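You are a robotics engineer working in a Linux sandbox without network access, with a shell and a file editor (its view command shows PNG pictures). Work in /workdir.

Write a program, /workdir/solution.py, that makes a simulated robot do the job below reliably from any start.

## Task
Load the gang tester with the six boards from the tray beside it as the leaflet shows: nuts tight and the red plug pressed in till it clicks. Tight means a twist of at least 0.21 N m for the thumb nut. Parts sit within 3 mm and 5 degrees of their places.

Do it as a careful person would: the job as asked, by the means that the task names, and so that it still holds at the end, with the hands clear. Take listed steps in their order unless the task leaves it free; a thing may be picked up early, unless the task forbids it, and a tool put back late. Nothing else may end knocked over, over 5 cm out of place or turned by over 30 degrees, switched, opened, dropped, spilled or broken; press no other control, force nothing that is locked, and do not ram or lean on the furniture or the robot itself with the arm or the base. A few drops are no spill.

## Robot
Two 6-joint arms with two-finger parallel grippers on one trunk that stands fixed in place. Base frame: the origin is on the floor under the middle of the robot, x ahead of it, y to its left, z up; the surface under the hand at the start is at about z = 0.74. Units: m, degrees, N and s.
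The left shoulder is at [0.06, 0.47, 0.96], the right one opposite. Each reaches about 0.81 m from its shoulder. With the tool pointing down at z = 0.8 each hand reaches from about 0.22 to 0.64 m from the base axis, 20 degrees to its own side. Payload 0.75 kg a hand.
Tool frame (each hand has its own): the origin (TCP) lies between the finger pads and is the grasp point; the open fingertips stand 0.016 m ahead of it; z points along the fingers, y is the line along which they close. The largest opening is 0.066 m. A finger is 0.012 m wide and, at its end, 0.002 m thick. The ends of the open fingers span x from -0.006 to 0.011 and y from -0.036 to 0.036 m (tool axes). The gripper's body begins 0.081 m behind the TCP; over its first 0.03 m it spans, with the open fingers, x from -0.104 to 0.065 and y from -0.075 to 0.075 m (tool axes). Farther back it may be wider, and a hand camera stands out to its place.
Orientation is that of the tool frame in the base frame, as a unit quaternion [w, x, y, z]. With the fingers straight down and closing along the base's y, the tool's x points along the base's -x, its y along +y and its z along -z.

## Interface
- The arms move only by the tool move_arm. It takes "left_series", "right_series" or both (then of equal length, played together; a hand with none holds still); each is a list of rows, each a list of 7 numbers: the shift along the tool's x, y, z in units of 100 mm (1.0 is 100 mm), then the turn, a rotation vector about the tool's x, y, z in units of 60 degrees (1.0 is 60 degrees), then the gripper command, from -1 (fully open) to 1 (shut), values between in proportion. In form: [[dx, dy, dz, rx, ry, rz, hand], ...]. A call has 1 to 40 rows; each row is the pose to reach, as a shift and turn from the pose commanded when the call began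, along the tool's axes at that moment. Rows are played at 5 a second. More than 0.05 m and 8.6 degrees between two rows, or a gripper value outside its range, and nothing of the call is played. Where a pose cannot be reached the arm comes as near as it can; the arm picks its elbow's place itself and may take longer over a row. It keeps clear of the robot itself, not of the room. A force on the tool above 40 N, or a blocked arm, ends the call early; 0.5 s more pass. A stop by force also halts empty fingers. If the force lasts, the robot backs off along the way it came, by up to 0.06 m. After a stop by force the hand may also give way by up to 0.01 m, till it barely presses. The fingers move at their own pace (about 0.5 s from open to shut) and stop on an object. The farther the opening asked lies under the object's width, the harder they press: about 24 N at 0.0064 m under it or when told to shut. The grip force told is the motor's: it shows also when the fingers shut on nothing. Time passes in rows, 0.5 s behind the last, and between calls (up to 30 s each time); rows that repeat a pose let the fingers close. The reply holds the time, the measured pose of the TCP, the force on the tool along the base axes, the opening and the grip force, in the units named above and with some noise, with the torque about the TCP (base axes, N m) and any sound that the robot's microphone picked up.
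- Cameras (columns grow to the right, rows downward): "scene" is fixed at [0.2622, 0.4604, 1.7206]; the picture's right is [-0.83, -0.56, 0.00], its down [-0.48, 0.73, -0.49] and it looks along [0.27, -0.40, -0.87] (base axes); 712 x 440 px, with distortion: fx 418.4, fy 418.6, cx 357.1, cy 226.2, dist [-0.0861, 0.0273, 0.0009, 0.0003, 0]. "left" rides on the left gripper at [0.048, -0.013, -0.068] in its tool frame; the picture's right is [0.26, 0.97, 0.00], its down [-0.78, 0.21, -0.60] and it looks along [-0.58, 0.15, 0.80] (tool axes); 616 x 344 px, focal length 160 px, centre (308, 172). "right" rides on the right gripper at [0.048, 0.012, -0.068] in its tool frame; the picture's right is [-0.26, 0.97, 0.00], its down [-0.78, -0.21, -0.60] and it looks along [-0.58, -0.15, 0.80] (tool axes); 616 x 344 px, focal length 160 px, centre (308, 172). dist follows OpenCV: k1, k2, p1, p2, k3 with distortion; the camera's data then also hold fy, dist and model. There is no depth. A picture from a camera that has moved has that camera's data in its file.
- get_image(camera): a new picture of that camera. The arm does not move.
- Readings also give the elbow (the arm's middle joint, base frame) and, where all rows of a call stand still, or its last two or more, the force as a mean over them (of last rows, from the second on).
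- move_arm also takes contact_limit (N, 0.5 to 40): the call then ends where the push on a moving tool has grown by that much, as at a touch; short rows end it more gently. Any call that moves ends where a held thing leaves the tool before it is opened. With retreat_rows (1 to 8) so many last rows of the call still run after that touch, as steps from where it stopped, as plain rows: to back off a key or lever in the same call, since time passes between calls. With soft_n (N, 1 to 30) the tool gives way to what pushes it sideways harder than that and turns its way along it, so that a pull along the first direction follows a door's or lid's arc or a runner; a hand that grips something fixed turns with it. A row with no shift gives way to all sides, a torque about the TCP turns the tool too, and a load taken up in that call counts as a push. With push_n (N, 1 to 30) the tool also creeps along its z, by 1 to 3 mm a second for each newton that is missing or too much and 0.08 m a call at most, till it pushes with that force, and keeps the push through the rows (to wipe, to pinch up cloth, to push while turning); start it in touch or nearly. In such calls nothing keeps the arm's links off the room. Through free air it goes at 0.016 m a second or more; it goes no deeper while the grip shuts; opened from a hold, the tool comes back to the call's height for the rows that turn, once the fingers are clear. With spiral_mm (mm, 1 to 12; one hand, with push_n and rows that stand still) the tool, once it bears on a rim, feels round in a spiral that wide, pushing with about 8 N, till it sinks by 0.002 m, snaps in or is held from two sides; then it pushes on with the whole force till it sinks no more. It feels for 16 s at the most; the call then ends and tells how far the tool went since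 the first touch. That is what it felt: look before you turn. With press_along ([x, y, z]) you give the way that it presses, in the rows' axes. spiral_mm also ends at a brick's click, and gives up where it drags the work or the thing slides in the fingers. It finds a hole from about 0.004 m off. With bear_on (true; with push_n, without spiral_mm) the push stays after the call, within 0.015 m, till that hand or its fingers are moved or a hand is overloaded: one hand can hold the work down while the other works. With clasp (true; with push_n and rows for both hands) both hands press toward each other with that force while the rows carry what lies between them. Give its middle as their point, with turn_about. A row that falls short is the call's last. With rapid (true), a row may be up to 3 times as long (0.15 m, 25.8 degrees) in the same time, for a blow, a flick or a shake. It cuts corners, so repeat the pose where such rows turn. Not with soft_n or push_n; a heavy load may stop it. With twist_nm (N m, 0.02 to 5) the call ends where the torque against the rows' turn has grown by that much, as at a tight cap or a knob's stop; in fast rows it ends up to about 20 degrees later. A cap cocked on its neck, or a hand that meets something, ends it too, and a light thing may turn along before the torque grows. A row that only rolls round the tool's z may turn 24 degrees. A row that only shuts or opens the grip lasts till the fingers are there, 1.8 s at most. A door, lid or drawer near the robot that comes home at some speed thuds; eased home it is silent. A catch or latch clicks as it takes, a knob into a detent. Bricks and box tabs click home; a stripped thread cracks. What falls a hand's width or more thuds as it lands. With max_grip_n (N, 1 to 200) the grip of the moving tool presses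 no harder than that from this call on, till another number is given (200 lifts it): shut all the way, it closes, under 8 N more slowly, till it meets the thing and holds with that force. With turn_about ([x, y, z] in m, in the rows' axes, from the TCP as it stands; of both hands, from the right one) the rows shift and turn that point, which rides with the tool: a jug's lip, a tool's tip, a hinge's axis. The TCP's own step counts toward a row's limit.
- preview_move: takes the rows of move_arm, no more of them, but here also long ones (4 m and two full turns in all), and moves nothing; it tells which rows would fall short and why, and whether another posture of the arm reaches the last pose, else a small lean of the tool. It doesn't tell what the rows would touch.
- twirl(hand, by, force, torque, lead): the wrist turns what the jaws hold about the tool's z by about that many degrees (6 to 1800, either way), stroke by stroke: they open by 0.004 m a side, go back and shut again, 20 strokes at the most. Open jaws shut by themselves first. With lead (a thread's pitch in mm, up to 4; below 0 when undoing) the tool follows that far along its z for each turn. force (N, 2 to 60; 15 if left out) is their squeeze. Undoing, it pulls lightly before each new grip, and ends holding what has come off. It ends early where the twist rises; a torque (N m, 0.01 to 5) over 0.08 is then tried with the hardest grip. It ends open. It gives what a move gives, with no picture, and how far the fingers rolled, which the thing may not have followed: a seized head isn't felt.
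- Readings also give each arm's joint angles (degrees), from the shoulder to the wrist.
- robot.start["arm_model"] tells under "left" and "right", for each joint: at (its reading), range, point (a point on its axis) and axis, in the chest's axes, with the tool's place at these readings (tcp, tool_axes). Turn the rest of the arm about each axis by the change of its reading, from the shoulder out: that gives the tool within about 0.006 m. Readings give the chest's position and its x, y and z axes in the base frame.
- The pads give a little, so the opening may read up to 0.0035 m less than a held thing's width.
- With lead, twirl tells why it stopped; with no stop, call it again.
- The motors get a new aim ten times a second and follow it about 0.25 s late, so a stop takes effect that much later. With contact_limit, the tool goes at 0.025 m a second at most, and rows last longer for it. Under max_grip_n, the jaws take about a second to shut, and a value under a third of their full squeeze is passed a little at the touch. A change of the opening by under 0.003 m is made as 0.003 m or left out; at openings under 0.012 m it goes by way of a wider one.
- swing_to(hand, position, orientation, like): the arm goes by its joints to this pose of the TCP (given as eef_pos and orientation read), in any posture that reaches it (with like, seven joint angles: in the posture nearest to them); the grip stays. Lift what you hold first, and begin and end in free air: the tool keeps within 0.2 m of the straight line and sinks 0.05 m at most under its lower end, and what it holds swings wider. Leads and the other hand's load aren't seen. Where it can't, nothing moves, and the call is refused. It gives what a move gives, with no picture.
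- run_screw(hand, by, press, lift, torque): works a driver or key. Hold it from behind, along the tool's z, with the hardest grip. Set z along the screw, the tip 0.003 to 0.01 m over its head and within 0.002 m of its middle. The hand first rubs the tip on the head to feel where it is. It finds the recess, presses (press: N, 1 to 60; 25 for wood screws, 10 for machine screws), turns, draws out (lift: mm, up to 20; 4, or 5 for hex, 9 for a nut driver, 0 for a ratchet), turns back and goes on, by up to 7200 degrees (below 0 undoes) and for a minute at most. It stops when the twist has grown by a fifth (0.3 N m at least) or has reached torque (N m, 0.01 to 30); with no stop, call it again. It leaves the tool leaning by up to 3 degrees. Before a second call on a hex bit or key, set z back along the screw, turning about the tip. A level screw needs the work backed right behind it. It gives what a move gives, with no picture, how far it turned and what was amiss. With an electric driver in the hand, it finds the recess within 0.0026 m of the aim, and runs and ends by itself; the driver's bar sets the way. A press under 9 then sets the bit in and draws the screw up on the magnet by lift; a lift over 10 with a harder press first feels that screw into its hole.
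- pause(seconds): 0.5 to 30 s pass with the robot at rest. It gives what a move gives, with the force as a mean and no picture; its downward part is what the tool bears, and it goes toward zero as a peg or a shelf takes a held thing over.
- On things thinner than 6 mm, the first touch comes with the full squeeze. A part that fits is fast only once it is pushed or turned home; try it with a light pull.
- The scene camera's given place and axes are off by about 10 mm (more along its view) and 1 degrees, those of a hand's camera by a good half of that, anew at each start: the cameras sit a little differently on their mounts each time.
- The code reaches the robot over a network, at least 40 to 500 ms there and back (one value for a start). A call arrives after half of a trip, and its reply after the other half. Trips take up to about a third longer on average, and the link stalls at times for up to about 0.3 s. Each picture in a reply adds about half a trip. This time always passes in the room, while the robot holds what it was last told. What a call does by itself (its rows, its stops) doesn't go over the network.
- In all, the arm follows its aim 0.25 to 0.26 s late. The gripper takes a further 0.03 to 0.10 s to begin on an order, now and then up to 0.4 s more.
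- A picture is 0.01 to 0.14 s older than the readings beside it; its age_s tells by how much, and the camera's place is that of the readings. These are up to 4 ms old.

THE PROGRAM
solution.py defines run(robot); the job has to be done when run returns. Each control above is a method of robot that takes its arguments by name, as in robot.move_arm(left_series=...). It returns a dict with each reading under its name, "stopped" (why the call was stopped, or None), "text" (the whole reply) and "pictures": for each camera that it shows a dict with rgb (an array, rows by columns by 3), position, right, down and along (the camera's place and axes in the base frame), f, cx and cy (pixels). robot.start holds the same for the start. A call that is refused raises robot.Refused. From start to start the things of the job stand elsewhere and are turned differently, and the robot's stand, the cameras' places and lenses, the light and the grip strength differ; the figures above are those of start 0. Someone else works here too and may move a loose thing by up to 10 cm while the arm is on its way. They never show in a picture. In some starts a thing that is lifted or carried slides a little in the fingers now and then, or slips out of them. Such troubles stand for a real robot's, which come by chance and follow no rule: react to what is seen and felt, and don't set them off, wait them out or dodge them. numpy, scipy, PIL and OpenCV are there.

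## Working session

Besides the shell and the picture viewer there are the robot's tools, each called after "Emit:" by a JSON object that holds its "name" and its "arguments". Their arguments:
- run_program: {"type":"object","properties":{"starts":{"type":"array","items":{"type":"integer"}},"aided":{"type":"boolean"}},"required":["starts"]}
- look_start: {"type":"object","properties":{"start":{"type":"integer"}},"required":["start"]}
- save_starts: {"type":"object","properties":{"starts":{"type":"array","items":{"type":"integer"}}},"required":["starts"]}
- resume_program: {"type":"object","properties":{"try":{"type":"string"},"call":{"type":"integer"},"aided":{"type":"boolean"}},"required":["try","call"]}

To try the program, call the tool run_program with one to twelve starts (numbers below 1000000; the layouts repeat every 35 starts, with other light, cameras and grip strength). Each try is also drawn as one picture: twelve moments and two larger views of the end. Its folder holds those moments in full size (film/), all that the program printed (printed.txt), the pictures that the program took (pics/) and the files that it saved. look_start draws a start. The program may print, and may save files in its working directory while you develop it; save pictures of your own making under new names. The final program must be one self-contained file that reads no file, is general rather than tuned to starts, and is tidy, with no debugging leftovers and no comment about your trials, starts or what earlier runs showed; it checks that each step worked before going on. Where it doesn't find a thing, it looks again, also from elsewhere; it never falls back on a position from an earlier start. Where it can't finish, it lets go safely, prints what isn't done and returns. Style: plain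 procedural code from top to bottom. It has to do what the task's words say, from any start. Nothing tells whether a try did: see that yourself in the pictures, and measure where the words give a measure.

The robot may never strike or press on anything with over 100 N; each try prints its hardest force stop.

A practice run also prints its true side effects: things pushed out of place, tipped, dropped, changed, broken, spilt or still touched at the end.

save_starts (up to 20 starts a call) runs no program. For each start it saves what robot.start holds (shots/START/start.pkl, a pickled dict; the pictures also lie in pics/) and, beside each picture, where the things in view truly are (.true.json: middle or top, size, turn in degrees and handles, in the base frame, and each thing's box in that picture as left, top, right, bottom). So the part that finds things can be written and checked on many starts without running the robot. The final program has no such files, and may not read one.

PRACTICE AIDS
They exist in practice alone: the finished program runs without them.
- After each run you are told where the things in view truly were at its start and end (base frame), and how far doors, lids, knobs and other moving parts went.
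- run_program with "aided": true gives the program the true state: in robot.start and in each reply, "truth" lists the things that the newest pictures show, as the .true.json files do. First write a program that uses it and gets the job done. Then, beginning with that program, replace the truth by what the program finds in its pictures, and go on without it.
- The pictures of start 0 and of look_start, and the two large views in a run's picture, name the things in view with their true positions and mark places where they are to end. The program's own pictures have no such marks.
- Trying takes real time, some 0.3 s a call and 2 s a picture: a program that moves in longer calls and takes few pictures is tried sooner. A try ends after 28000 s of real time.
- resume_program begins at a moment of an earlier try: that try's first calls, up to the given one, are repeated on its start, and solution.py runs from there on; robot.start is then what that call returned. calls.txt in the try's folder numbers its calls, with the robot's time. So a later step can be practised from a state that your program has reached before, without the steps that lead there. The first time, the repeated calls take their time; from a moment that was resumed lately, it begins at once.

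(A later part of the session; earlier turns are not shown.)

```bash
cd /workdir && cat src/p3*.py src/p4*.py
```

```text
# ---------------------------------------------------------------- fitting bodies to pictures

def pixel(view, p):
    return view.f * p[..., :2] / np.maximum(p[..., 2:], 1e-3) + view.centre


def rays(view, uv):
    return unit(np.c_[(np.asarray(uv, float) - view.centre) / view.f, np.ones(len(uv))])


def inside(view, uv, margin=2):
    h, w = view.rgb.shape[:2]
    return (uv[..., 0] > margin) & (uv[..., 0] < w - 1 - margin) & (uv[..., 1] > margin) & (uv[..., 1] < h - 1 - margin)


def sample(image, uv):
    flat = uv.reshape(-1, 2).astype(np.float32)
    grid = np.pad(flat, ((0, -len(flat) % 256 + 256), (0, 0))).reshape(-1, 256, 2)
    out = cv2.remap(image, grid, None, cv2.INTER_LINEAR, borderMode=cv2.BORDER_REPLICATE)
    return out.reshape(grid.shape[0] * 256, -1)[:len(flat)].reshape(*uv.shape[:-1], *image.shape[2:])


def cast(view, scene, uv):
    """What each pixel's ray meets first: distance, body, solid and shaded colour."""
    sight = rays(view, uv)
    middle = unit(sight.sum(0))
    spread = np.arccos(np.clip((sight @ middle).min(initial=1), -1, 1))
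    depth, owner, solid = np.full(len(uv), 9.0), np.full(len(uv), -1), np.full(len(uv), -1)
    colour = np.zeros((len(uv), 3))
    for k, (body, T) in enumerate(scene):
        local = inv(T) @ view.pose
        eye = local[:3, 3]
        c = (body.centre - eye) @ local[:3, :3]
        far = np.linalg.norm(c, axis=1)
        near = np.flatnonzero((far < body.radius) | (np.arccos(np.clip(c @ middle / far, -1, 1))
                                                     < spread + np.arcsin(np.minimum(body.radius / far, 1))))
        r, s = np.nonzero(far[near] ** 2 - np.maximum(sight @ c[near].T, 0) ** 2 < body.radius[near] ** 2)
        if not len(r):
            continue
        s, planes = near[s], body.planes
        rate = np.einsum('nfk,nk->nf', planes[s, :, :3], sight[r] @ local[:3, :3].T) + 1e-12
        t = -(planes[..., :3] @ eye + planes[..., 3])[s] / rate
        entering = np.where(rate < 0, t, -9)
        face, first = entering.argmax(1), entering.max(1)
        hit = np.flatnonzero((first > 0) & (first < np.where(rate > 0, t, 9).min(1)) & (first < depth[r]))
        hit = hit[np.argsort(-first[hit])]
        r, s = r[hit], s[hit]
        depth[r], owner[r], solid[r] = first[hit], k, s
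        colour[r] = body.colour[s] * (0.72 + 0.28 * planes[s, face[hit], :3] @ T[2, :3])[:, None]
    return depth, owner, solid, colour


def outline(view, body, T, others, backdrop=None, most=1000):
    """The visible edge samples of a body, each with the step in colour that is expected across it."""
    to_camera = inv(view.pose) @ T
    sight = inv(to_camera)[:3, 3] - body.point
    front1, front2 = (body.n1 * sight).sum(1) > 0, (body.n2 * sight).sum(1) > 0
    sharp = (body.n1 * body.n2).sum(1) < 0.8
    p = apply(to_camera, body.point)
    uv = pixel(view, p)
    keep = np.flatnonzero(((front1 != front2) | (front1 & sharp)) & (p[:, 2] > 0.015) & inside(view, uv))
    keep = keep[np.linspace(0, len(keep) - 1, min(len(keep), 2 * most)).astype(int)]
    p, uv = p[keep], uv[keep]
    normal = unit(pixel(view, p + 1e-4 * body.tangent[keep] @ to_camera[:3, :3].T) - uv) @ [[0, 1], [-1, 0]]
    found = cast(view, [(body, T)] + others, np.vstack([uv + k * normal for k in (-0.6, 0.6, -1.6, 1.6)]))
    depth, owner, solid, colour = (np.stack(np.split(a, 4)) for a in found)
    distance = np.linalg.norm(p, axis=1)
    own = (owner == 0) & (solid == body.solid[keep])
    intricate = np.array([False] + [other is not TABLE and other is not BODY['tray'] for other, _ in others] + [False])
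    hidden = (depth < distance + np.where(intricate[owner], 0.007, -0.008)) & ~own
    if backdrop is not None:
        colour[owner < 0], owner[owner < 0] = backdrop, 0
    step = colour[3] - colour[2]
    good = ((own & (depth > distance - 0.006))[:2].any(0) & ~hidden.any(0) & (owner >= 0).all(0)
            & (np.linalg.norm(step, axis=1) > 30) & ((step * (colour[1] - colour[0])).sum(1) > 0.3 * (step * step).sum(1)))
    return Record(point=body.point[keep[good]], uv=uv[good], normal=normal[good], step=step[good])


def measure(view, edges, span):
    """Where each edge sample truly lies along its normal, and how clearly it shows."""
    k = np.arange(-span - 2, span + 3)
    line = edges.uv[:, None] + k[:, None] * edges.normal[:, None]
    side = (edges.normal @ [[0, 1], [-1, 0]])[:, None]
    profile = np.einsum('nkc,nc->nk', sum(sample(view.rgb, line + a * side) for a in (-1, 0, 1)) / 3, unit(edges.step))
    g = (profile[:, 2:] - profile[:, :-2]) / np.linalg.norm(edges.step, axis=1)[:, None]
    peak = (g[:, 1:-1] >= g[:, 2:]) & (g[:, 1:-1] > g[:, :-2])
    merit = np.clip(g[:, 1:-1], 0, 0.7) * peak * np.exp(-0.5 * (k[2:-2] / (span + 0.5)) ** 2)
    i, n = merit.argmax(1) + 1, np.arange(len(g))
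    a, b, c = g[n, i - 1], g[n, i], g[n, i + 1]
    shift = k[i + 1] + np.clip((c - a) / np.maximum(4 * b - 2 * a - 2 * c, 1e-6), -0.5, 0.5)
    return edges.uv + shift[:, None] * edges.normal, np.clip((merit.max(1) - 0.1) / 0.3, 0, 1)


def fit(view, body, T, others, sigma, spans=(5, 3, 2), prior=None, backdrop=None):
    """Slide a body, held to a prior pose by sigma, till its edges lie on those of the picture.

    Gives the pose, the share of its edge samples that were found, their count, and the information in them.
    """
    prior, stiff = T if prior is None else prior, 1 / np.square(sigma)
    for span in spans:
        edges = outline(view, body, T, others, backdrop)
        if len(edges.uv) < 12:
            return Record(pose=T, share=0.0, count=0, info=np.zeros((6, 6)))
        target, clear = measure(view, edges, span)
        for scale in span * np.array([1, 0.6, 0.4, 0.3]):
            to_camera = inv(view.pose) @ T
            p = apply(to_camera, edges.point)
            miss = ((pixel(view, p) - target) * edges.normal).sum(1)
            pull = np.c_[edges.normal, -(edges.normal * p[:, :2]).sum(1) / p[:, 2]] * view.f / p[:, 2:] @ to_camera[:3, :3]
            J = np.c_[pull, np.radians(np.cross(edges.point, pull))]
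            weight = clear / (1 + (miss / scale) ** 2) ** 2
            info = J.T @ (J * weight[:, None])
            T = T @ nudge(-np.linalg.solve(info + np.diag(stiff), J.T @ (weight * miss) + stiff * between(prior, T)))
    return Record(pose=T, share=np.mean((clear > 0.2) & (np.abs(miss) < 1)), count=len(miss), info=info)


def search(view, body, T, others, poses, blur=1.5, backdrop=None):
    """How well the body's edges, as they show at T, agree with the picture at each of many poses near it."""
    edges = outline(view, body, T, others, backdrop, most=300)
    if len(edges.uv) < 12:
        return np.zeros(len(poses))
    if blur not in view.slopes:
        soft = cv2.GaussianBlur(view.rgb, (0, 0), blur)
        view.slopes[blur] = [cv2.Sobel(soft, -1, dx, 1 - dx, scale=blur * 0.3) for dx in (1, 0)]
    want = edges.step / (edges.step ** 2).sum(1)[:, None]
    merits = []
    for some in np.array_split(np.asarray(poses), len(poses) // 300 + 1):
        uv = pixel(view, apply(inv(view.pose) @ some, edges.point))
        g = sum((sample(slope, uv) * want).sum(2) * n for slope, n in zip(view.slopes[blur], edges.normal.T))
        merits.append((np.clip(g, -0.2, 0.6) * inside(view, uv)).mean(1))
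    return np.concatenate(merits)


# ---------------------------------------------------------------- where a hand truly is

# An arm's errors: joint offsets, sag, gains, the base against the tester, the fingers against the wrist.
ERROR = np.r_[[2.5] * 6, 0, 0.5, 0.5, 0.5, 0.5, 0, [0.015] * 6, 0.03, 0.03, 0.008, 0.7, 0.7, 3, [0.0015] * 3, [0.5] * 3]
DRIFT = np.r_[[0.1, 0.12, 0.15, 0.2, 0.2, 0.2], np.zeros(24)]
OPEN = build([solid for s in (-1, 1) for solid in moved(finger_solids(s)[:2], frame([0, 0.033 * s, 0]))], 0.001)
TABLE_TOP = 0.74
FIXED = [(TESTER, np.eye(4)), (TABLE, np.eye(4))]


def slack(arm, q, error):
    upper, fore, _, twist, tilt = levers(arm.side, q)
    return error[:6] + error[6:12] * [0, upper + fore, fore, twist, tilt, 0] + error[12:18] * (q - [35, 40, 60, 0, 60, 0])


def locate(arm, q=None, error=None):
    """The true pose of the fingers at these readings of the joints."""
    q, error = arm.q if q is None else q, arm.error if error is None else error
    return nudge(error[18:24]) @ arm.base @ forward(arm.side, q + slack(arm, q, error)) @ nudge(error[24:])


def joints(arm, T):
    """The readings at which the fingers truly have this pose."""
    q = inverse(arm.side, inv(nudge(arm.error[18:24]) @ arm.base) @ T @ inv(nudge(arm.error[24:])))
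    return q - slack(arm, q - arm.error[:6], arm.error)


def snap(arm):
    """A picture from the hand's camera, its colours evened out by those of the table."""
    picture = arm.robot.get_image(camera=arm.name)['pictures'][arm.name]
    rgb = picture['rgb'].astype(np.float32)
    r, g, b = rgb.transpose(2, 0, 1)
    table = (g > 1.2 * r) & (b > 1.2 * r) & (np.abs(b - 1.03 * g) < 0.2 * g) & (g > 60)
    if table.sum() > 5000:
        arm.balance = (TEAL / np.median(rgb[table], 0)).astype(np.float32)
    axes = Rotation.from_matrix(np.transpose([picture['right'], picture['down'], picture['along']])).as_matrix()
    return Record(rgb=rgb * arm.balance, f=picture['f'], centre=np.array([picture['cx'], picture['cy']]) - 0.5, slopes={},
                  q=arm.q, gap=arm.gap, pose=inv(forward(arm.side, arm.q)) @ frame(picture['position'], axes))


def find_fingers(view):
    """Fit the open fingers to a picture whose pose is the camera's given place on the hand."""
    T, backdrop = np.eye(4), (150, 170, 170)
    for step, blur in ((0.004, 3), (0.0015, 1.5)):
        poses = [frame(step * np.array(d)) @ T for d in product(range(-4, 5), repeat=3)]
        T = poses[search(view, OPEN, T, [], poses, blur, backdrop).argmax()]
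    found = fit(view, OPEN, T, [], [0.01] * 3 + [0.15] * 3, (4, 3, 2, 2), np.eye(4), backdrop)
    return found.share, inv(found.pose) @ view.pose


def find_tester(arm, views):
    """Search the table for the tester, and refer the arm to it."""
    steps = np.arange(-0.048, 0.05, 0.008)
    shifts = np.array([frame([x, y, 0], rz(a)) for x, y, a in product(steps, steps, range(-20, 21, 5))])
    for view in views:
        T = forward(arm.side, view.q)
        view.pose, hand, tries = T @ arm.eye, fingers(T, view.gap), []
        for x, y in product(np.arange(0.4, 0.75, 0.1), np.arange(-0.3, 0.35, 0.1)):
            S = frame([x, y, TABLE_TOP])
            merit = search(view, TESTER, S, hand + [(TABLE, S)], S @ shifts, 2.5)
            tries.append((merit.max(), S @ shifts[merit.argmax()]))
        for _, S in sorted(tries, key=lambda t: -t[0])[:4]:
            found = fit(view, TESTER, S, hand + [(TABLE, S)], [0.02] * 3 + [4] * 3, (6, 5, 4, 3, 2, 2))
            if found.share > 0.6 and found.count > 350:
                arm.base = inv(frame([*found.pose[:2, 3], TABLE_TOP], rz(heading(found.pose))))
                return True
    return False


def learn(arm, view, things=()):
    """Place the picture by the tester in it, and correct the arm's errors by that. Tells whether the tester showed."""
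    T = locate(arm, view.q)
    view.pose = T @ arm.eye
    others = [(TABLE, np.eye(4))] + fingers(T, view.gap) + list(things)
    H = np.transpose([between(np.eye(4), T @ inv(locate(arm, view.q, arm.error + d))) for d in 1e-4 * np.eye(len(ERROR))]) / 1e-4
    arm.doubt += np.diag((DRIFT * min(1, 0.2 + np.abs(view.q - arm.seen_at).max() / 30)) ** 2)
    arm.seen_at = view.q
    spread = H @ arm.doubt @ H.T
    starts = [np.eye(4)]
    if np.trace(spread[3:, 3:]) > 1:
        poses = np.array([nudge(x) for x in np.random.default_rng(0).multivariate_normal(np.zeros(6), spread, 4000)])
        starts = poses[np.argsort(-search(view, TESTER, np.eye(4), others, poses, 2.5))[:5]]
    found = max((fit(view, TESTER, S, others, [0.02] * 3 + [4] * 3, (5, 3, 2, 2)) for S in starts), key=lambda f: f.share)
    if found.share < (0.5 if found.count > 350 else 0.68) or found.count < 180:
        return False
    noise = np.linalg.inv(found.info * 150 / found.count + np.diag([1e2] * 3 + [1e-3] * 3))
    gain = arm.doubt @ H.T @ np.linalg.inv(spread + noise)
    arm.error = arm.error + gain @ between(np.eye(4), found.pose)
    arm.doubt = arm.doubt - gain @ H @ arm.doubt
    view.pose = locate(arm, view.q) @ arm.eye
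    return True
```

```bash
cd /workdir && cat src/p5.py src/p5f.py
```

```text
# ---------------------------------------------------------------- finding things

# For each kind: the turn after which it looks the same, its patch's size, the edge samples that must show.
LOOKS = dict(board=(360, 0.02, 200), head=(360, 0.014, 180), bar=(180, 0.016, 180), nut=(10, 0.009, 70), plug=(180, 0.009, 60))
NUMBER = dict(board=6, head=6, bar=3, nut=3, plug=1)
LYING = [(0.01, 0.01, 0.002), (0.4, 0.4, 10)]
UPRIGHT = np.cos(np.radians(4))
IN_TRAY, ON_TABLE = 0.036, dict(board=0.0035, head=0, bar=0, nut=0, plug=0)


def fixture(kind, pose):
    return Record(kind=kind, state='fixed', merit=1, view=None, pose=pose)


def placed(things, without=None):
    return [(BODY[t.kind], t.pose) for t in things if t is not without and t.state != 'held']


def apart(A, B):
    return np.linalg.norm(A[:2, 3] - B[:2, 3])


def level(T):
    return frame(T[:3, 3], rz(heading(T)))


def resting(T):
    return level(T) if T[2, 2] > UPRIGHT else T


def lowest(kind, T):
    return apply(T, BODY[kind].corners)[:, 2].min()


def leeway(T):
    """How far a thing that stays on its level may be off this pose, along its own axes."""
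    return np.sqrt(np.square(LYING) @ np.square(T[:3, :3])).ravel()


def coloured(kind, rgb):
    r, g, b = np.moveaxis(rgb, -1, 0)
    return dict(board=(g > 1.1 * b) & (g > 1.04 * r) & (g > 110) & (r > 0.75 * g), head=(r > 1.08 * g) & (g > 0.55 * r) & (g > 1.1 * b),
                bar=(b > 1.3 * g) & (b > 2 * r), nut=(g < 105) & (r > 0.75 * g) & (r < 1.03 * g) & (b > 0.88 * g) & (b < 1.2 * g), plug=(r > 1.25 * g) & (r - g > 3.5 * (g - b)))[kind]


def patches(view, kind, floor, scene):
    """Points on a level where the picture has a patch of a thing's colour and size that the scene doesn't explain."""
    step, top = LOOKS[kind][1] / 4, 0.8 * BODY[kind].corners[:, 2].max()
    grid = np.stack(np.meshgrid(np.arange(-0.35, 0.26, step), np.arange(-0.62, 0.58, step), [floor + top]), -1)[:, :, 0]
    p = apply(inv(view.pose), grid)
    uv = pixel(view, p)
    match = coloured(kind, sample(view.rgb, uv)) & inside(view, uv) & (p[..., 2] > 0.02)
    if match.any():
        match[match] = cast(view, scene, uv[match])[0] > np.linalg.norm(p[match], axis=1) + 0.001
    match = match.astype(np.float32)
    merit = cv2.GaussianBlur(match, (0, 0), 4) - cv2.GaussianBlur(match, (0, 0), 9)
    peak = (merit >= cv2.dilate(merit, np.ones((9, 9)))) & (merit > 0.09)
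    return (grid[peak] - [0, 0, top])[np.argsort(-merit[peak])[:10]]


def slid_to_fit(view, kind, T, scene, along, across):
    """The merit and the pose of the best of some shifts and small turns of a thing on its level."""
    step = LOOKS[kind][1] / 5
    moves = [frame([x * step, y * step, 0], rz(a)) for x, y, a in product(range(-along, along + 1), range(-across, across + 1), (-5, 0, 5))]
    poses = level(T) @ moves @ inv(level(T)) @ T
    merit = search(view, BODY[kind], T, scene, poses, 1.3)
    return merit.max(), poses[merit.argmax()]


def recognise(view, kind, T, scene):
    """The best fit of a thing near a pose, however it is turned about the upright."""
    (turn, _, least), ranges = LOOKS[kind], dict(bar=(11, 4), plug=(8, 8)).get(kind, (4, 4))
    tries = [slid_to_fit(view, kind, frame(T[:3, 3], rz(yaw)), scene, *ranges) for yaw in range(0, turn, 15)]
    tries = [fit(view, BODY[kind], S, scene, leeway(S), (3, 2, 2)) for _, S in sorted(tries, key=lambda t: -t[0])[:4]]
    return max(tries, key=lambda f: f.share * min(f.count, least))


def convincing(kind, found):
    return found.share > 0.68 and found.count >= LOOKS[kind][2]


def refit(view, thing, scene):
    """The best fit of a thing near its known pose; an upright head is tried both ways round."""
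    starts = [thing.pose] + [thing.pose @ frame(R=rz(180))] * (thing.kind == 'head' and thing.state == 'loose')
    starts += [slid_to_fit(view, thing.kind, T, scene, 4, 4)[1] for T in starts]
    return max((fit(view, BODY[thing.kind], T, scene, leeway(T)) for T in starts), key=lambda f: f.share * min(f.count, LOOKS[thing.kind][2]))


def loose(things, kind):
    return [t for t in things if t.kind == kind and t.state in ('loose', 'fallen')]


def lost(things, kind):
    return sum(t.kind == kind and t.merit > 0 for t in things) < NUMBER[kind]


def update(things, view, kind, thorough=False):
    """Bring the upright things of a kind up to date from a picture: refit the known, drop the gone, add the missing.

    A head, a nut or a plug looks much the same when it is overturned, so one picture never makes them sure.
    """
    known, (_, size, least) = [t for t in loose(things, kind) if t.state == 'loose'], LOOKS[kind]
    rest = FIXED + view.hand + placed(t for t in things if t.kind != kind or t.state != 'loose')
    fits = [refit(view, thing, rest + placed(known, thing)) for thing in known]
    for thing, found in zip(known, fits):
        if found.count >= least and found.share < 0.5:
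            thing.merit = 0
    taken = [f.pose for f in fits if f.share > 0.8]
    explained = rest + [(BODY[kind], T) for T in taken]
    floors = [ON_TABLE[kind]] + [IN_TRAY] * (kind == 'board') if thorough or lost(things, kind) else []
    for p in [p for floor in floors for p in patches(view, kind, floor, explained)]:
        if not any(apart(T, frame(p)) < size for T in taken):
            fits.append(recognise(view, kind, frame(p), rest + placed(t for t in known if apart(t.pose, frame(p)) > 2 * size)))
            taken += [fits[-1].pose] * int(fits[-1].share > 0.85)
    for found in sorted((f for f in fits if convincing(kind, f)), key=lambda f: -f.share * min(f.count, 2 * least)):
        sight = unit(found.pose[:3, 3] - view.pose[:3, 3])
        near = [t for t in known if apart(t.pose, found.pose) < 2 * size
                or np.linalg.norm(np.cross(t.pose[:3, 3] - view.pose[:3, 3], sight)) < size]
        if not near:
            near.append(Record(kind=kind, state='loose', merit=0, view=None, sure=False))
            known += near
            things += near
        merit = found.share ** 3 * found.count / np.linalg.norm(found.pose[:3, 3] - view.pose[:3, 3])
        if near[0].view is not view and merit > 0.4 * near[0].merit:
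            near[0].pose, near[0].merit, near[0].view = found.pose, merit, view
            near[0].sure |= found.share > 0.82 and kind in ('board', 'bar')
    things[:] = [t for t in things if t.merit > 0]
    if kind == 'board':
        update_tray(things, view)


def update_tray(things, view):
    """Put the tray where its pockets hold the boards that lie at its height, and its rim fits the picture."""
    boards = [t for t in loose(things, 'board') if abs(t.pose[2, 3] - IN_TRAY) < 0.008 and t.state == 'loose']
    fresh = sorted((t for t in boards if t.view is view), key=lambda t: -t.merit)[:2]
    if fresh:
        before = [t.pose for t in things if t.kind == 'tray']
        poses = [raised(level(t.pose), -IN_TRAY) @ inv(pocket) for t, pocket in product(fresh, POCKETS)] + before
        merit = [sum(apart(P @ pocket, t.pose) < 0.01 for pocket, t in product(POCKETS, boards))
                 + search(view, BODY['tray'], P, FIXED + view.hand, [P], 2.5)[0] + 0.2 * any(apart(P, B) < 0.01 for B in before)
                 for P in poses]
        things[:] = [t for t in things if t.kind != 'tray']
        things.append(fixture('tray', poses[np.argmax(merit)]))


def find_leaflet(view):
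    """The pose of the leaflet that stands behind the tester."""
    body, scene, T = BODY['leaflet'], FIXED + view.hand, frame([0.18, 0, 0])
    poses = [frame([x, y, 0], rz(a)) for x, y, a in product(np.arange(0.12, 0.3, 0.005), np.arange(-0.2, 0.2, 0.008), range(-14, 15, 2))]
    return fit(view, body, poses[search(view, body, T, scene, poses, 2.5).argmax()], scene, [0.01, 0.01, 0.0002, 0.1, 0.1, 3])


def astray(thing, things):
    """Whether a thing is not stored as it should be: upright, a board in a pocket of the tray, the others on the table."""
    pockets = [t.pose @ pocket for t in things if t.kind == 'tray' for pocket in POCKETS]
    stored = any(apart(P, thing.pose) < 0.008 for P in pockets) if thing.kind == 'board' else thing.pose[2, 3] < 0.012
    return thing.pose[2, 2] < UPRIGHT or not stored


# ---------------------------------------------------------------- finding things that have fallen

FACES = {kind: [np.eye(3)] + others for kind, others in dict(
    board=[rx(180)], head=[rx(180), rx(90), rx(-90), ry(90), ry(-90)], bar=[rx(90)],
    nut=[rx(180), rx(90)], plug=[rx(180), rx(90), ry(90)]).items()}


def surface(kind):
    """Points spread evenly over a thing, about its middle, with their outward normals, their areas and which of its tints they have."""
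    body, step, parts = BODY[kind], LOOKS[kind][1] / 3, []
    grid = np.stack(np.meshgrid(*(np.arange(a - step / 2 + 1e-4, b + step, step) for a, b in zip(*body.bounds))), -1).reshape(-1, 3)
    for planes, colour in zip(body.planes, body.colour):
        for plane in np.unique(planes, axis=0):
            height = grid @ plane[:3] + plane[3]
            p = (grid - np.outer(height, plane[:3]))[np.abs(height) < step / 2]
            outside = (np.einsum('sfk,nk->nsf', body.planes[..., :3], p + 1e-5 * plane[:3]) + body.planes[..., 3]).max(2).min(1) > 0
            p = p[outside & ((p @ planes[:, :3].T + planes[:, 3]).max(1, initial=-1) < 1e-6)]
            parts.append(np.c_[p, np.tile([*plane[:3], kind == 'board' and colour[1] < 100], (len(p), 1))])
    parts = np.vstack(parts).astype(np.float32)
    return Record(point=parts[:, :3] - np.mean(body.bounds, 0).astype(np.float32), normal=parts[:, 3:6], tint=parts[:, 6] > 0, area=step ** 2)


SURFACE = {kind: surface(kind) for kind in LOOKS}


def middle(kind):
    return frame(np.mean(BODY[kind].bounds, 0))


def compare(view, kind, scene):
    """Map a picture at half size, for each tint of a thing: 1 where it shows and the scene doesn't account for it,
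    -1 where the scene shows instead, 0 where there is no telling."""
    rgb = cv2.pyrDown(view.rgb)
    uv = 2 * np.indices(rgb.shape[1::-1]).T.reshape(-1, 2)
    depth, owner, _, colour = (a.reshape(*rgb.shape[:2], *a.shape[1:]) for a in cast(view, scene, uv))
    light = rgb.mean(2) / (colour.mean(2) + 1)
    unknown = np.array([body is BODY['leaflet'] or body is BODY['stand'] for body, _ in scene] + [True])[owner]
    bare, maps = unknown | (np.linalg.norm(unit(rgb) - unit(colour), axis=2) < 0.11), []
    for tint in (kind, 'nut' if kind == 'board' else kind):
        expected = unknown | coloured(tint, colour) | coloured(tint, colour * light[..., None]) & (light > 0.5)
        maps.append(np.where(coloured(tint, rgb), ~expected, -1.0 * bare))
    view.odd, view.depth = np.dstack(maps).astype(np.float32), depth.astype(np.float32)


def odd_blobs(view, kind):
    """Where patches lie that are about as wide and large as a thing, the likeliest first."""
    odd, size = ((view.odd.max(2) > 0) & (view.depth < 0.45)).astype(np.uint8), LOOKS[kind][1]
    odd = cv2.medianBlur(cv2.drawContours(odd, cv2.findContours(odd, cv2.RETR_EXTERNAL, cv2.CHAIN_APPROX_SIMPLE)[0], -1, 1, cv2.FILLED), 3)
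    width, (count, label) = cv2.distanceTransform(odd, cv2.DIST_L2, 5), cv2.connectedComponents(odd)
    blobs = []
    for patch in (label == k for k in range(1, count)):
        far = np.median(view.depth[patch]) - 0.01
        scale = 2 * far / view.f / size
        merit = min(1, (width[patch].max() - 0.5) * scale) - max(0, np.log(patch.sum() * scale ** 2 / 25))
        blobs.append((merit, apply(view.pose, far * rays(view, [2 * np.average(np.argwhere(patch), 0, width[patch])[::-1]])[0])))
    return [p for merit, p in sorted(blobs, key=lambda blob: -blob[0]) if merit > 0.4]


def cover(views, kind, poses):
    """For poses of a thing's middle: the area over which the pictures agree with it, less that over which they don't,
    and the whole area that would show."""
    skin, agreed, shown = SURFACE[kind], 0, 0
    for view in views:
        to_camera = (inv(view.pose) @ poses).astype(np.float32)
        p = apply(to_camera, skin.point)
        uv, far = pixel(view, p) / 2, np.sqrt(np.einsum('pnk,pnk->pn', p, p))
        facing = np.maximum(-np.einsum('pnk,pnk->pn', skin.normal @ to_camera[:, :3, :3].swapaxes(1, 2), p), 0)
        weight = facing / far ** 3 * (far < sample(view.depth, uv) + 0.004) * inside(view, 2 * uv) * skin.area
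        odd = sample(view.odd, uv)
        agreed, shown = agreed + (weight * np.where(skin.tint, odd[..., 1], odd[..., 0])).sum(1), shown + weight.sum(1)
    return agreed, shown


def relief(scene, p):
    """A map of the scene's heights round a point, in steps of 2 mm, once with their edges pared off and once widened."""
    above = Record(pose=frame([p[0] - 0.1, p[1] + 0.1, 8], rx(180)), f=4000, centre=0)
    height = np.maximum(8 - cast(above, scene, np.indices((100, 100)).T.reshape(-1, 2))[0], 0).reshape(100, 100).astype(np.float32)
    return Record(corner=above.pose[:2, 3], height=np.dstack([cv2.erode(height, np.ones((3, 3))), cv2.dilate(height, np.ones((3, 3)))]))


def lower(ground, kind, poses):
    """Bring poses of a thing's middle to a height at which it rests on the ground. Gives how far each is from having support all round."""
    p = apply(poses.astype(np.float32), SURFACE[kind].point)
    sunk = sample(ground.height, (p[..., :2] - ground.corner) * [500, -500]) - p[..., 2:]
    lift = np.clip(0, *sunk.max(1).T)
    poses[:, 2, 3] += lift
    reach = (p[..., :2] - poses[:, None, :2, 3]) @ np.transpose(circle(0, 0, 1, 6)) - 6 * np.maximum(lift[:, None] - sunk[..., 1], 0)[..., None]
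    return np.maximum(-reach.max(1).min(1), 0)


def jostle(views, ground, kind, poses):
    """Improve groups of poses of a thing's middle: the best of each by ever smaller random steps. Lying flat and firmly counts."""
    size, full = LOOKS[kind][1], cover(views, kind, poses[:, 0])[1].mean() + 1e-9
    for keep, step in zip((24, 20, 16, 12, 10, 8, 6, 6, 5, 4), (1, 1, 0.8, 0.6, 0.5, 0.4, 0.3, 0.2, 0.1, 0)):
        tries = poses.reshape(-1, 4, 4)
        merit = -lower(ground, kind, tries) / (2 * size) - 0.15 * np.arccos(np.abs(tries[:, 2, :3]).max(1).clip(0, 1))
        merit = (merit + cover(views, kind, tries)[0] / full).reshape(len(poses), -1)
        best = np.argsort(-merit.max(1))[:keep]
        poses = np.repeat(poses[best, merit[best].argmax(1)][:, None], 30, 1)
        steps = np.random.normal(size=(keep, 30, 6)) * np.linspace(0, 1.3 * step, 30)[:, None]
        steps[:, ::2, 2:5] = 0
        poses[..., :3, 3] += 0.5 * size * steps[..., :3]
        poses[..., :3, :3] = Rotation.from_rotvec(13 * steps[..., 3:].reshape(-1, 3), degrees=True).as_matrix().reshape(keep, 30, 3, 3) @ poses[..., :3, :3]
    return poses[:, 0]


def any_pose(views, kind, p, scene):
    """The likeliest poses of a thing near a point, some for each side that it may lie on."""
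    grid = p + np.stack(np.meshgrid(*[np.arange(-0.045, 0.046, 0.003)] * 3), -1).reshape(-1, 3)
    glow, size = np.exp(-((grid - p) ** 2).sum(1) / 0.06 ** 2), LOOKS[kind][1]
    for view in views:
        soft = cv2.GaussianBlur(np.maximum(view.odd.max(2), 0), (0, 0), size * view.f / 2 / np.linalg.norm(p - view.pose[:3, 3]))
        glow *= 0.1 + sample(soft, pixel(view, apply(inv(view.pose), grid)) / 2)
    centre, poses = grid[glow.argmax()], []
    ground = relief(scene, centre)
    for face in FACES[kind]:
        tries = [[frame(np.random.normal(centre, size / 4), nudge(np.r_[0, 0, 0, np.random.normal(0, lean, 2), 0])[:3, :3] @ rz(yaw + k) @ face)
                  for k in range(30)] for yaw, lean in product(range(0, 360, 30), (0, 20))]
        poses += list(jostle(views, ground, kind, np.array(tries)))
    return [T @ inv(middle(kind)) for T in poses]


def agreement(views, kind, T):
    agreed, shown = cover(views, kind, (T @ middle(kind))[None])
    return agreed[0] / (shown[0] + 1e-9)


def polish(views, kind, T, scene):
    """A pose drawn toward the edges in several pictures, and the share of them that was found."""
    fits = [fit(view, BODY[kind], T, scene + view.hand, [0.002] * 3 + [3] * 3, (4, 2)) for view in views]
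    weights = [f.share ** 3 * f.count + 1e-9 for f in fits]
    return T @ nudge(np.average([between(T, f.pose) for f in fits], 0, weights)), np.average([f.share for f in fits], 0, [f.count + 1 for f in fits])


def identify(views, kind, near, scene):
    """How a thing lies that several pictures show near a pose, or None if they show no such thing."""
    for view in views:
        compare(view, kind, scene + view.hand)
    poses = [near] + any_pose(views, kind, apply(near, middle(kind)[:3, 3]), scene)
    for keep in (5, 2, 1):
        tries = [polish(views, kind, T, scene) for T in poses]
        agreed, shown = cover(views, kind, np.array([T for T, _ in tries]) @ middle(kind))
        merit = [share for _, share in tries] + agreed / (shown[agreed.argmax()] + 1e-9) / 2
        poses = [tries[k][0] for k in np.argsort(-merit)[:keep]]
    return poses[0] if merit.max() > 0.75 and agreed[merit.argmax()] > 0 else None


def follow(things, view, thing):
    """Bring a fallen thing up to date from a close picture, if that shows it."""
    scene = FIXED + view.hand + placed(things, thing)
    compare(view, thing.kind, scene)
    found, before = refit(view, thing, scene), agreement([view], thing.kind, thing.pose)
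    after = agreement([view], thing.kind, found.pose)
    if found.share > 0.7 or found.share > 0.45 and after > max(0, before - 0.1):
        thing.pose, thing.view = found.pose, view
    elif before > 0.1:
        thing.view = view
```

```bash
cd /workdir && cat src/p6.py src/p7.py
```

```text
# ---------------------------------------------------------------- moving an arm

LOWEST, HIGHEST = np.array([-100, -60, 20, -120, 12, -171]), np.array([100, 71, 165, 120, 122, 171])

STIFFNESS = np.array([4.6, 4.6, 13.6, 1.5, 2.7, 1.5])


class Trouble(Exception):
    """A step that didn't work."""


def lag(side, q, sense, push=0):
    """How far the joints trail their command: by gravity, by friction against the way they last moved, by a push down."""
    upper, fore, hand, twist, tilt = levers(side, q)
    sag = [0, 0.891 * upper + 0.963 * fore + 0.118 * hand - 0.3, 0.159 + 0.254 * fore + 0.046 * hand, 0.374 * twist, 0.206 * tilt, 0]
    outer = FOREARM * fore + HAND * hand
    give = np.array([0, UPPER * upper + outer, outer, HAND * twist, HAND * tilt, 0]) / STIFFNESS
    return sag - push * give - sense * [0.05, 0.288 + 0.41 * upper + 0.27 * fore, 0.33, 0.13, 0.155, 0.146]


def note(arm, reply):
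    turn = Rotation.from_quat(np.roll(reply[arm.name + '_orientation'], -1))
    arm.q = inverse(arm.side, frame(reply[arm.name + '_eef_pos'], turn.as_matrix()))
    arm.gap, arm.force = reply[arm.name + '_finger_gap'], np.array(reply[arm.name + '_ft_force'])
    arm.heard += str(reply.get('heard') or '')


def anchor(arm):
    """Command the arm to just where it is, so that it presses on nothing and its command is known."""
    arm.goal, arm.sense = arm.q, np.zeros(6)
    q = arm.q - lag(arm.side, arm.q, arm.sense)
    arm.aim = forward(arm.side, q)
    turn = np.roll(Rotation.from_matrix(arm.aim[:3, :3]).as_quat(), 1)
    with suppress(arm.robot.Refused):
        note(arm, arm.robot.swing_to(hand=arm.name, position=arm.aim[:3, 3].tolist(), orientation=turn.tolist(),
                                     like=np.insert(q, 2, 0).tolist()))


def send(arm, aims, **options):
    """Have the arm take these poses. A stop or a refusal is a trouble."""
    for start in range(0, len(aims), 40):
        some = aims[start:start + 40]
        rows = [[*(between(arm.aim, aim) / [0.1, 0.1, 0.1, 60, 60, 60]).tolist(), arm.grip] for aim in some]
        try:
            reply = arm.robot.move_arm(**{arm.name + '_series': rows}, **options)
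        except arm.robot.Refused as refusal:
            anchor(arm)
            raise Trouble(refusal)
        note(arm, reply)
        arm.aim = some[-1]
        if reply['stopped'] or 'out of reach' in reply['text']:
            anchor(arm)
        if reply['stopped']:
            raise Trouble(reply['stopped'])


def play(arm, path, step=0.035, touching=False, push=0, **options):
    """Lead the joints along a path with their lag made up for, in rows of about the given length.

    Where the hand is touching, its command stays as it is, and it may push down with so many newtons.
    """
    aims, aim = [arm.aim], arm.aim
    for q, load in zip(path, np.broadcast_to(push, len(path))):
        arm.sense = np.where(np.abs(q - arm.goal) > [0.03, 0.06, 0.1, 0.15, 0.15, 0.15], np.sign(q - arm.goal), arm.sense)
        for p in np.linspace(arm.goal, q, int(np.abs(q - arm.goal).max() / max(0.2, 12 * step)) + 2):
            before, aim = aim, forward(arm.side, p - lag(arm.side, p, arm.sense, load))
            d = between(aims[-1], aim)
            if before is not aims[-1] and (np.linalg.norm(d[:3]) > step or np.linalg.norm(d[3:]) > min(8, 300 * step)):
                aims.append(before)
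        arm.goal = q
    send(arm, aims[1:] + [aim, aim], **options)
    if not touching:
        arm.goal = arm.q


def within_reach(arm, T, elbow=LOWEST[2] + 2):
    """The joints for a pose; where that would stretch the elbow too far, the hand leans outward."""
    for _ in range(50):
        q = joints(arm, T)
        if q[2] > elbow:
            break
        outward = T[:3, 3] - apply(arm.base, shoulder(arm.side))
        T = frame(T[:3, 3], Rotation.from_rotvec(0.006 * unit(np.cross(T[:3, 2], outward))).as_matrix() @ T[:3, :3])
    return q


def straight(arm, A, B, elbow=LOWEST[2] + 2):
    d = between(A, B)
    count = int(max(np.linalg.norm(d[:3]) / 0.015, np.linalg.norm(d[3:]) / 8)) + 1
    return [within_reach(arm, A @ nudge(d * (k + 1) / count), elbow) for k in range(count)]


def upward(arm, q, height):
    """The way straight up from a posture, without stretching the arm much farther."""
    A = locate(arm, q)
    return [q] + straight(arm, A, raised(A, height), np.clip(q[2] - 1, LOWEST[2] + 2, 40))


def slide(arm, T, step=0.012, touching=False):
    play(arm, straight(arm, locate(arm, arm.goal), T), step, touching)


def ease(arm):
    """Take any push off the hand."""
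    arm.goal, arm.sense = arm.q, np.zeros(6)
    play(arm, [arm.q])


def set_fingers(arm, gap):
    """Open to a gap, or shut with 0, while the arm holds still."""
    arm.grip = float(np.clip(1 - gap / 0.033, -1, 1))
    send(arm, [arm.aim] * 2)


def hand_bodies(arm, T):
    return [(PALM, T)] + fingers(T, arm.gap) + ([(BODY[arm.load.kind], T @ arm.held)] if arm.load else [])


def obstacles(things, without=None):
    return FIXED + placed(things, without)


def travel(arm, things, q):
    """Go to a posture: up, across and down, no higher than it takes to clear everything."""
    anchor(arm)
    start, end, scene = locate(arm)[2, 3], locate(arm, q)[2, 3], obstacles(things)
    best = Record(room=-1)
    for height in np.arange(max(start, end), 0.32, 0.02).tolist() or [end]:
        rise, fall = upward(arm, arm.q, height - start), upward(arm, q, height - end)[::-1]
        room = 0.02
        for p in np.linspace(rise[-1], fall[0], int(np.abs((rise[-1] - fall[0]) * [1, 1, 1, 0.3, 0.3, 0.2]).max() / 1.2) + 3):
            room = clearance(hand_bodies(arm, locate(arm, p)), scene, room) if room > best.room else room
        if room > best.room:
            best = Record(room=room, path=rise + fall)
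        if room > 0.0199:
            break
    if best.room < 0.003:
        raise Trouble('no free way for the arm')
    play(arm, best.path)


# ---------------------------------------------------------------- choosing a grip

# For each kind: the ways to grip it (place along it, turn, width), their height, how low the fingertips go,
# how far above its seat it first meets something, and how high it may seem to stand when it is in.
GRASP = dict(board=Record(ways=[(0, 0, 0.056), (-0.004, 0, 0.056), (-0.009, 0, 0.056)], z=0.0008, low=-0.003, entry=0.004, play=0.0019),
             head=Record(ways=[(-0.008, 0, 0.0438), (-0.014, 0, 0.0438), (0, 0, 0.0438), (0, 90, 0.05)], z=0.012, low=0.003, entry=0.010, play=0.0019),
             bar=Record(ways=[(0, 0, 0.024), (0.025, 0, 0.024), (-0.025, 0, 0.024)], z=0.007, low=0.002, entry=0.025, play=0.0022),
             nut=Record(ways=[(0, 0, 0.0276)], z=0.0095, low=0.002, entry=0.0075, play=0.0037),
             plug=Record(ways=[(0, 0, 0.0212), (0, 90, 0.0304)], z=0.024, low=0.014, entry=0.005, play=0.0022))
TIP, SPARE, HOVER, TOUCH = np.array([[-0.004, 0, 0.016], [0.010, 0, 0.016]]), 0.012, 0.009, 0.002


def grip_pose(kind, x, yaw, pitch, roll):
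    """The hand's pose in a thing's frame, its fingers passing through the grip's place down to the lowest level allowed."""
    spec = GRASP[kind]
    T = tool_pose([x, 0, spec.z], yaw, pitch, roll) @ frame([-0.003, 0, 0])
    return T @ frame([0, 0, (spec.low - apply(T, TIP)[:, 2].min()) / T[2, 2]])


def opening(width):
    return min(width + SPARE, 0.066)


def alike(kind, T):
    """The poses in which a thing looks as it does at T."""
    return [T @ frame(R=rz(a)) for a in range(0, 360, max(LOOKS[kind][0], 20))]


def stance(arm, T, height):
    """A cost for working at a pose and above it, by the joints' nearness to their limits; infinite if out of reach."""
    q = np.array([joints(arm, raised(T, h)) for h in (0, height)])
    if (q < LOWEST).any() or (q > HIGHEST).any() or q[:, 2].min() < 29:
        return np.inf
    return max(0, 44 - q[:, 2].min()) ** 2 / 30 + max(0, q[:, 1].max() - 66) + max(0, np.abs(q[:, 5]).max() - 160) / 10


def crowding(width, T, scene):
    """A cost for how near the open hand comes to other things on its way down to a pose."""
    room = 0.008
    for h in (0, 0.015, 0.035):
        S = raised(T, h)
        room = clearance(fingers(S, opening(width)), scene, room) if room > 0 else room
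        room = clearance([(PALM, S)], scene, room + 0.004) - 0.004 if room > 0 else room
    return np.inf if room < 0.0005 else (0.008 - room) * 250


def best_source(arm, things, G, width, sources):
    """The cost, the thing and its pose, for the source that is easiest to take with a given grip."""
    best = (np.inf, None, None)
    for cost, thing, S in sorted(((stance(arm, S @ G, 0.02), t, S) for t, S in sources), key=lambda start: start[0]):
        if cost < best[0] - 0.4:
            cost += crowding(width, raised(S @ G, TOUCH), obstacles(things, thing))
            best = min(best, (cost, thing, S), key=lambda start: start[0])
    return best


def choose_grip(arms, things, kind, sources, targets):
    """The best way for one arm to take one of the sources, each a thing and its pose, to one of the targets."""
    ends, best = [], Record(cost=np.inf)
    for arm, (rank, (x, yaw, width)), pitch, roll in product(arms, enumerate(GRASP[kind].ways), range(-57, 58, 3), (0, 180)):
        G = grip_pose(kind, x, yaw, pitch, roll)
        sight = np.degrees(np.arccos(unit(apply(G, arm.eye[:3, 3]) - [x, 0, 0])[2]))
        cost, way = abs(pitch) / 20 + max(0, sight - 25) / 15 + rank / 3, Record(arm=arm, G=G, width=width, start=(0,))
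        ends += [(cost + stance(arm, D @ G, GRASP[kind].entry + HOVER), way, D) for D in targets]
    for cost, way, D in sorted(ends, key=lambda end: end[0]):
        if cost + way.start[0] < best.cost - 0.4:
            cost += crowding(way.width, raised(D @ way.G, TOUCH / 4), obstacles(things))
        if cost + way.start[0] < best.cost - 0.4:
            way.start = way.start if way.start[1:] else best_source(way.arm, things, way.G, way.width, sources)
            if cost + way.start[0] < best.cost:
                best = Record(cost=cost + way.start[0], thing=way.start[1], source=way.start[2], target=D, **vars(way))
    return best


def free_spots(things, kind):
    """Poses on the table in front of the tester, where both arms can take a thing with any grip."""
    spots = [frame([x, y, ON_TABLE[kind]], rz(yaw)) for x, y in product((-0.21, -0.25), (0.03, 0.11, -0.05)) for yaw in range(0, 360, 30)]
    return [T for T in spots if clearance([(BODY[kind], T)], [(TESTER, np.eye(4))] + placed(things), 0.021) > 0.02]


def route(arms, things, kind, choice, targets):
    """The next carry for one of some things: straight to the seat, or else to a spot from which a better grip can be had."""
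    sources = [(thing, T) for thing in choice for T in alike(kind, resting(thing.pose))]
    things = [t for t in things if len(choice) > 1 or t is not choice[0]]
    direct = choose_grip(arms, things, kind, sources, targets)
    if direct.cost < 4.5:
        return direct
    onward = choose_grip(arms, things, kind, [(None, T) for T in free_spots(things, kind)], targets)
    if direct.cost <= onward.cost + 1:
        return direct
    relay = choose_grip(arms, things, kind, sources, alike(kind, onward.source))
    return relay if relay.cost < np.inf else direct


def cheapest(moves, extra):
    """The move of least cost, once an extra cost that is slow to work out has been added."""
    best = Record(cost=np.inf)
    for move in sorted(moves, key=lambda m: m.cost):
        if move.cost < best.cost - 0.4:
            move.cost += extra(move)
            best = move if move.cost < best.cost else best
    return best


def righting_grip(arms, things, thing):
    """The grip on an overturned thing that comes most nearly from its upper side."""
    spec, floor, grips = GRASP[thing.kind], lowest(thing.kind, thing.pose) + 0.001, []
    for arm, S, (x, yaw, width), pitch, roll in product(arms, alike(thing.kind, thing.pose), spec.ways, range(-180, 180, 3), (0, 180)):
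        T = S @ tool_pose([x, 0, spec.z], yaw, pitch, roll) @ frame([-0.003, 0, 0])
        if T[2, 2] < -0.65 and abs(T[2, 1]) < 0.5:
            T = T @ frame([0, 0, (max(floor, T[2, 3] - spec.z + spec.low) - apply(T, TIP)[:, 2].min()) / T[2, 2]])
            grips.append(Record(cost=abs(pitch) / 6 + stance(arm, T, 0.02) - 2 * T[2, 0], arm=arm, G=inv(S) @ T, width=width,
                                thing=thing, source=S, target=None))
    return cheapest(grips, lambda g: crowding(g.width, raised(g.source @ g.G, TOUCH / 2), obstacles(things, thing)))


def laying(arm, things):
    """The most nearly upright pose that the hand can give its load on a free spot of the table."""
    kind, G = arm.load.kind, inv(arm.held)
    axis, spots = unit(np.cross([0, 0, 1], G[:3, 2])), free_spots(things, kind)
    for tilt in range(0, 120, 4):
        poses = [T @ nudge(np.r_[0, 0, 0, tilt * axis]) for T in spots]
        poses = [raised(T, -lowest(kind, T)) for T in poses]
        best = cheapest([Record(cost=stance(arm, T @ G, 0.05), pose=T) for T in poses],
                        lambda m: crowding(arm.gap, raised(m.pose @ G, -TOUCH if tilt else TOUCH), obstacles(things)))
        if best.cost < 6:
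            return best.pose
    raise Trouble(f'no free spot for a {kind}')


def way_out(things, thing):
    """The shift that gets a thing farthest from the others without taking it through any of them, or else any small one."""
    scene, best = [(TESTER, np.eye(4))] + placed(things, thing), (-1, rz(np.random.uniform(0, 360))[0] * 0.02)
    for direction in circle(0, 0, 1, 24):
        least = 0.002
        for length in np.arange(0, 0.13, 0.01):
            T = frame([*length * np.array(direction), TOUCH]) @ thing.pose
            room = clearance([(BODY[thing.kind], T)], scene, 0.05)
            least = least if length else min(least, room - 0.001)
            if room < least or not (-0.27 < T[0, 3] < 0.13 and abs(T[1, 3]) < 0.48):
                break
            merit = room - 0.1 * length - 0.05 * T[0, 3] + 0.02 * abs(T[:2, 2] @ direction)
            best = (merit, T[:3, 3] - thing.pose[:3, 3]) if length > 0.015 and merit > best[0] else best
    return best[1] * [1, 1, 0]


def dragging(arms, things, thing):
    """How to set the shut fingertips on the middle of a thing and draw it into the open."""
    body, shift, moves = BODY[thing.kind], way_out(things, thing), []
    above = Record(pose=tool_pose(apply(thing.pose, np.mean(body.bounds, 0)) + [0, 0, 0.1]), f=1, centre=0)
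    top = apply(above.pose, [0, 0, cast(above, [(body, thing.pose)], [(0, 0)])[0][0]])
    for arm, yaw, pitch, roll in product(arms, range(0, 360, 30), (0, 15, 30), (0, 180)):
        T = tool_pose(top, yaw, pitch, roll) @ frame([-0.0045, 0, -0.016])
        moves.append(Record(cost=pitch / 20 + stance(arm, T, 0.03) + stance(arm, frame(shift) @ T, 0.03), arm=arm,
                            G=inv(thing.pose) @ T, width=-SPARE, thing=thing, source=thing.pose, target=None, shift=shift))
    return cheapest(moves, lambda m: sum(
        crowding(m.width, frame(part * shift) @ m.source @ m.G, obstacles(things, thing)) for part in (0, 0.5, 1)))


def plan(arms, things, kind, targets):
    """The next move toward filling a seat, if there is one. Things that lie astray come first, as they may be in the way."""
    stock = loose(things, kind)
    strays, stored = ([t for t in stock if astray(t, things) == wanted] for wanted in (True, False))
    for choice in [[t] for t in strays] + [stored] * (len(stored) > 1) + [[t] for t in stored]:
        thing = choice[0]
        move = route(arms, things, kind, choice, targets) if thing.pose[2, 2] > 0.7 else Record(cost=np.inf)
        if move.cost == np.inf and len(choice) == 1 and thing.pose[2, 2] < UPRIGHT:
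            move = righting_grip(arms, things, thing)
        if move.cost == np.inf and len(choice) == 1 and not (kind == 'board' and abs(thing.pose[2, 3] - IN_TRAY) < 0.005):
            move = dragging(arms, things, thing)
        if move.cost < np.inf:
            return move
    return None


def seats():
    """Where everything belongs, in the order of the leaflet; what is hard to reach comes first in each step."""
    columns = (0, COLUMN, -COLUMN)
    nests = [frame([0, y, 0], rz(a)) for y, a in product(columns, (0, 180))]
    return ([('board', nest @ frame([0.066, 0, 0.0555])) for nest in nests]
            + [('head', nest @ frame([0.033, 0, 0.0577])) for nest in nests]
            + [('bar', frame([0, y, 0.0764])) for y in columns] + [('nut', frame([0, y, 0.0955])) for y in columns]
            + [('plug', frame([-0.0598, -0.1488, 0.046]))])
```

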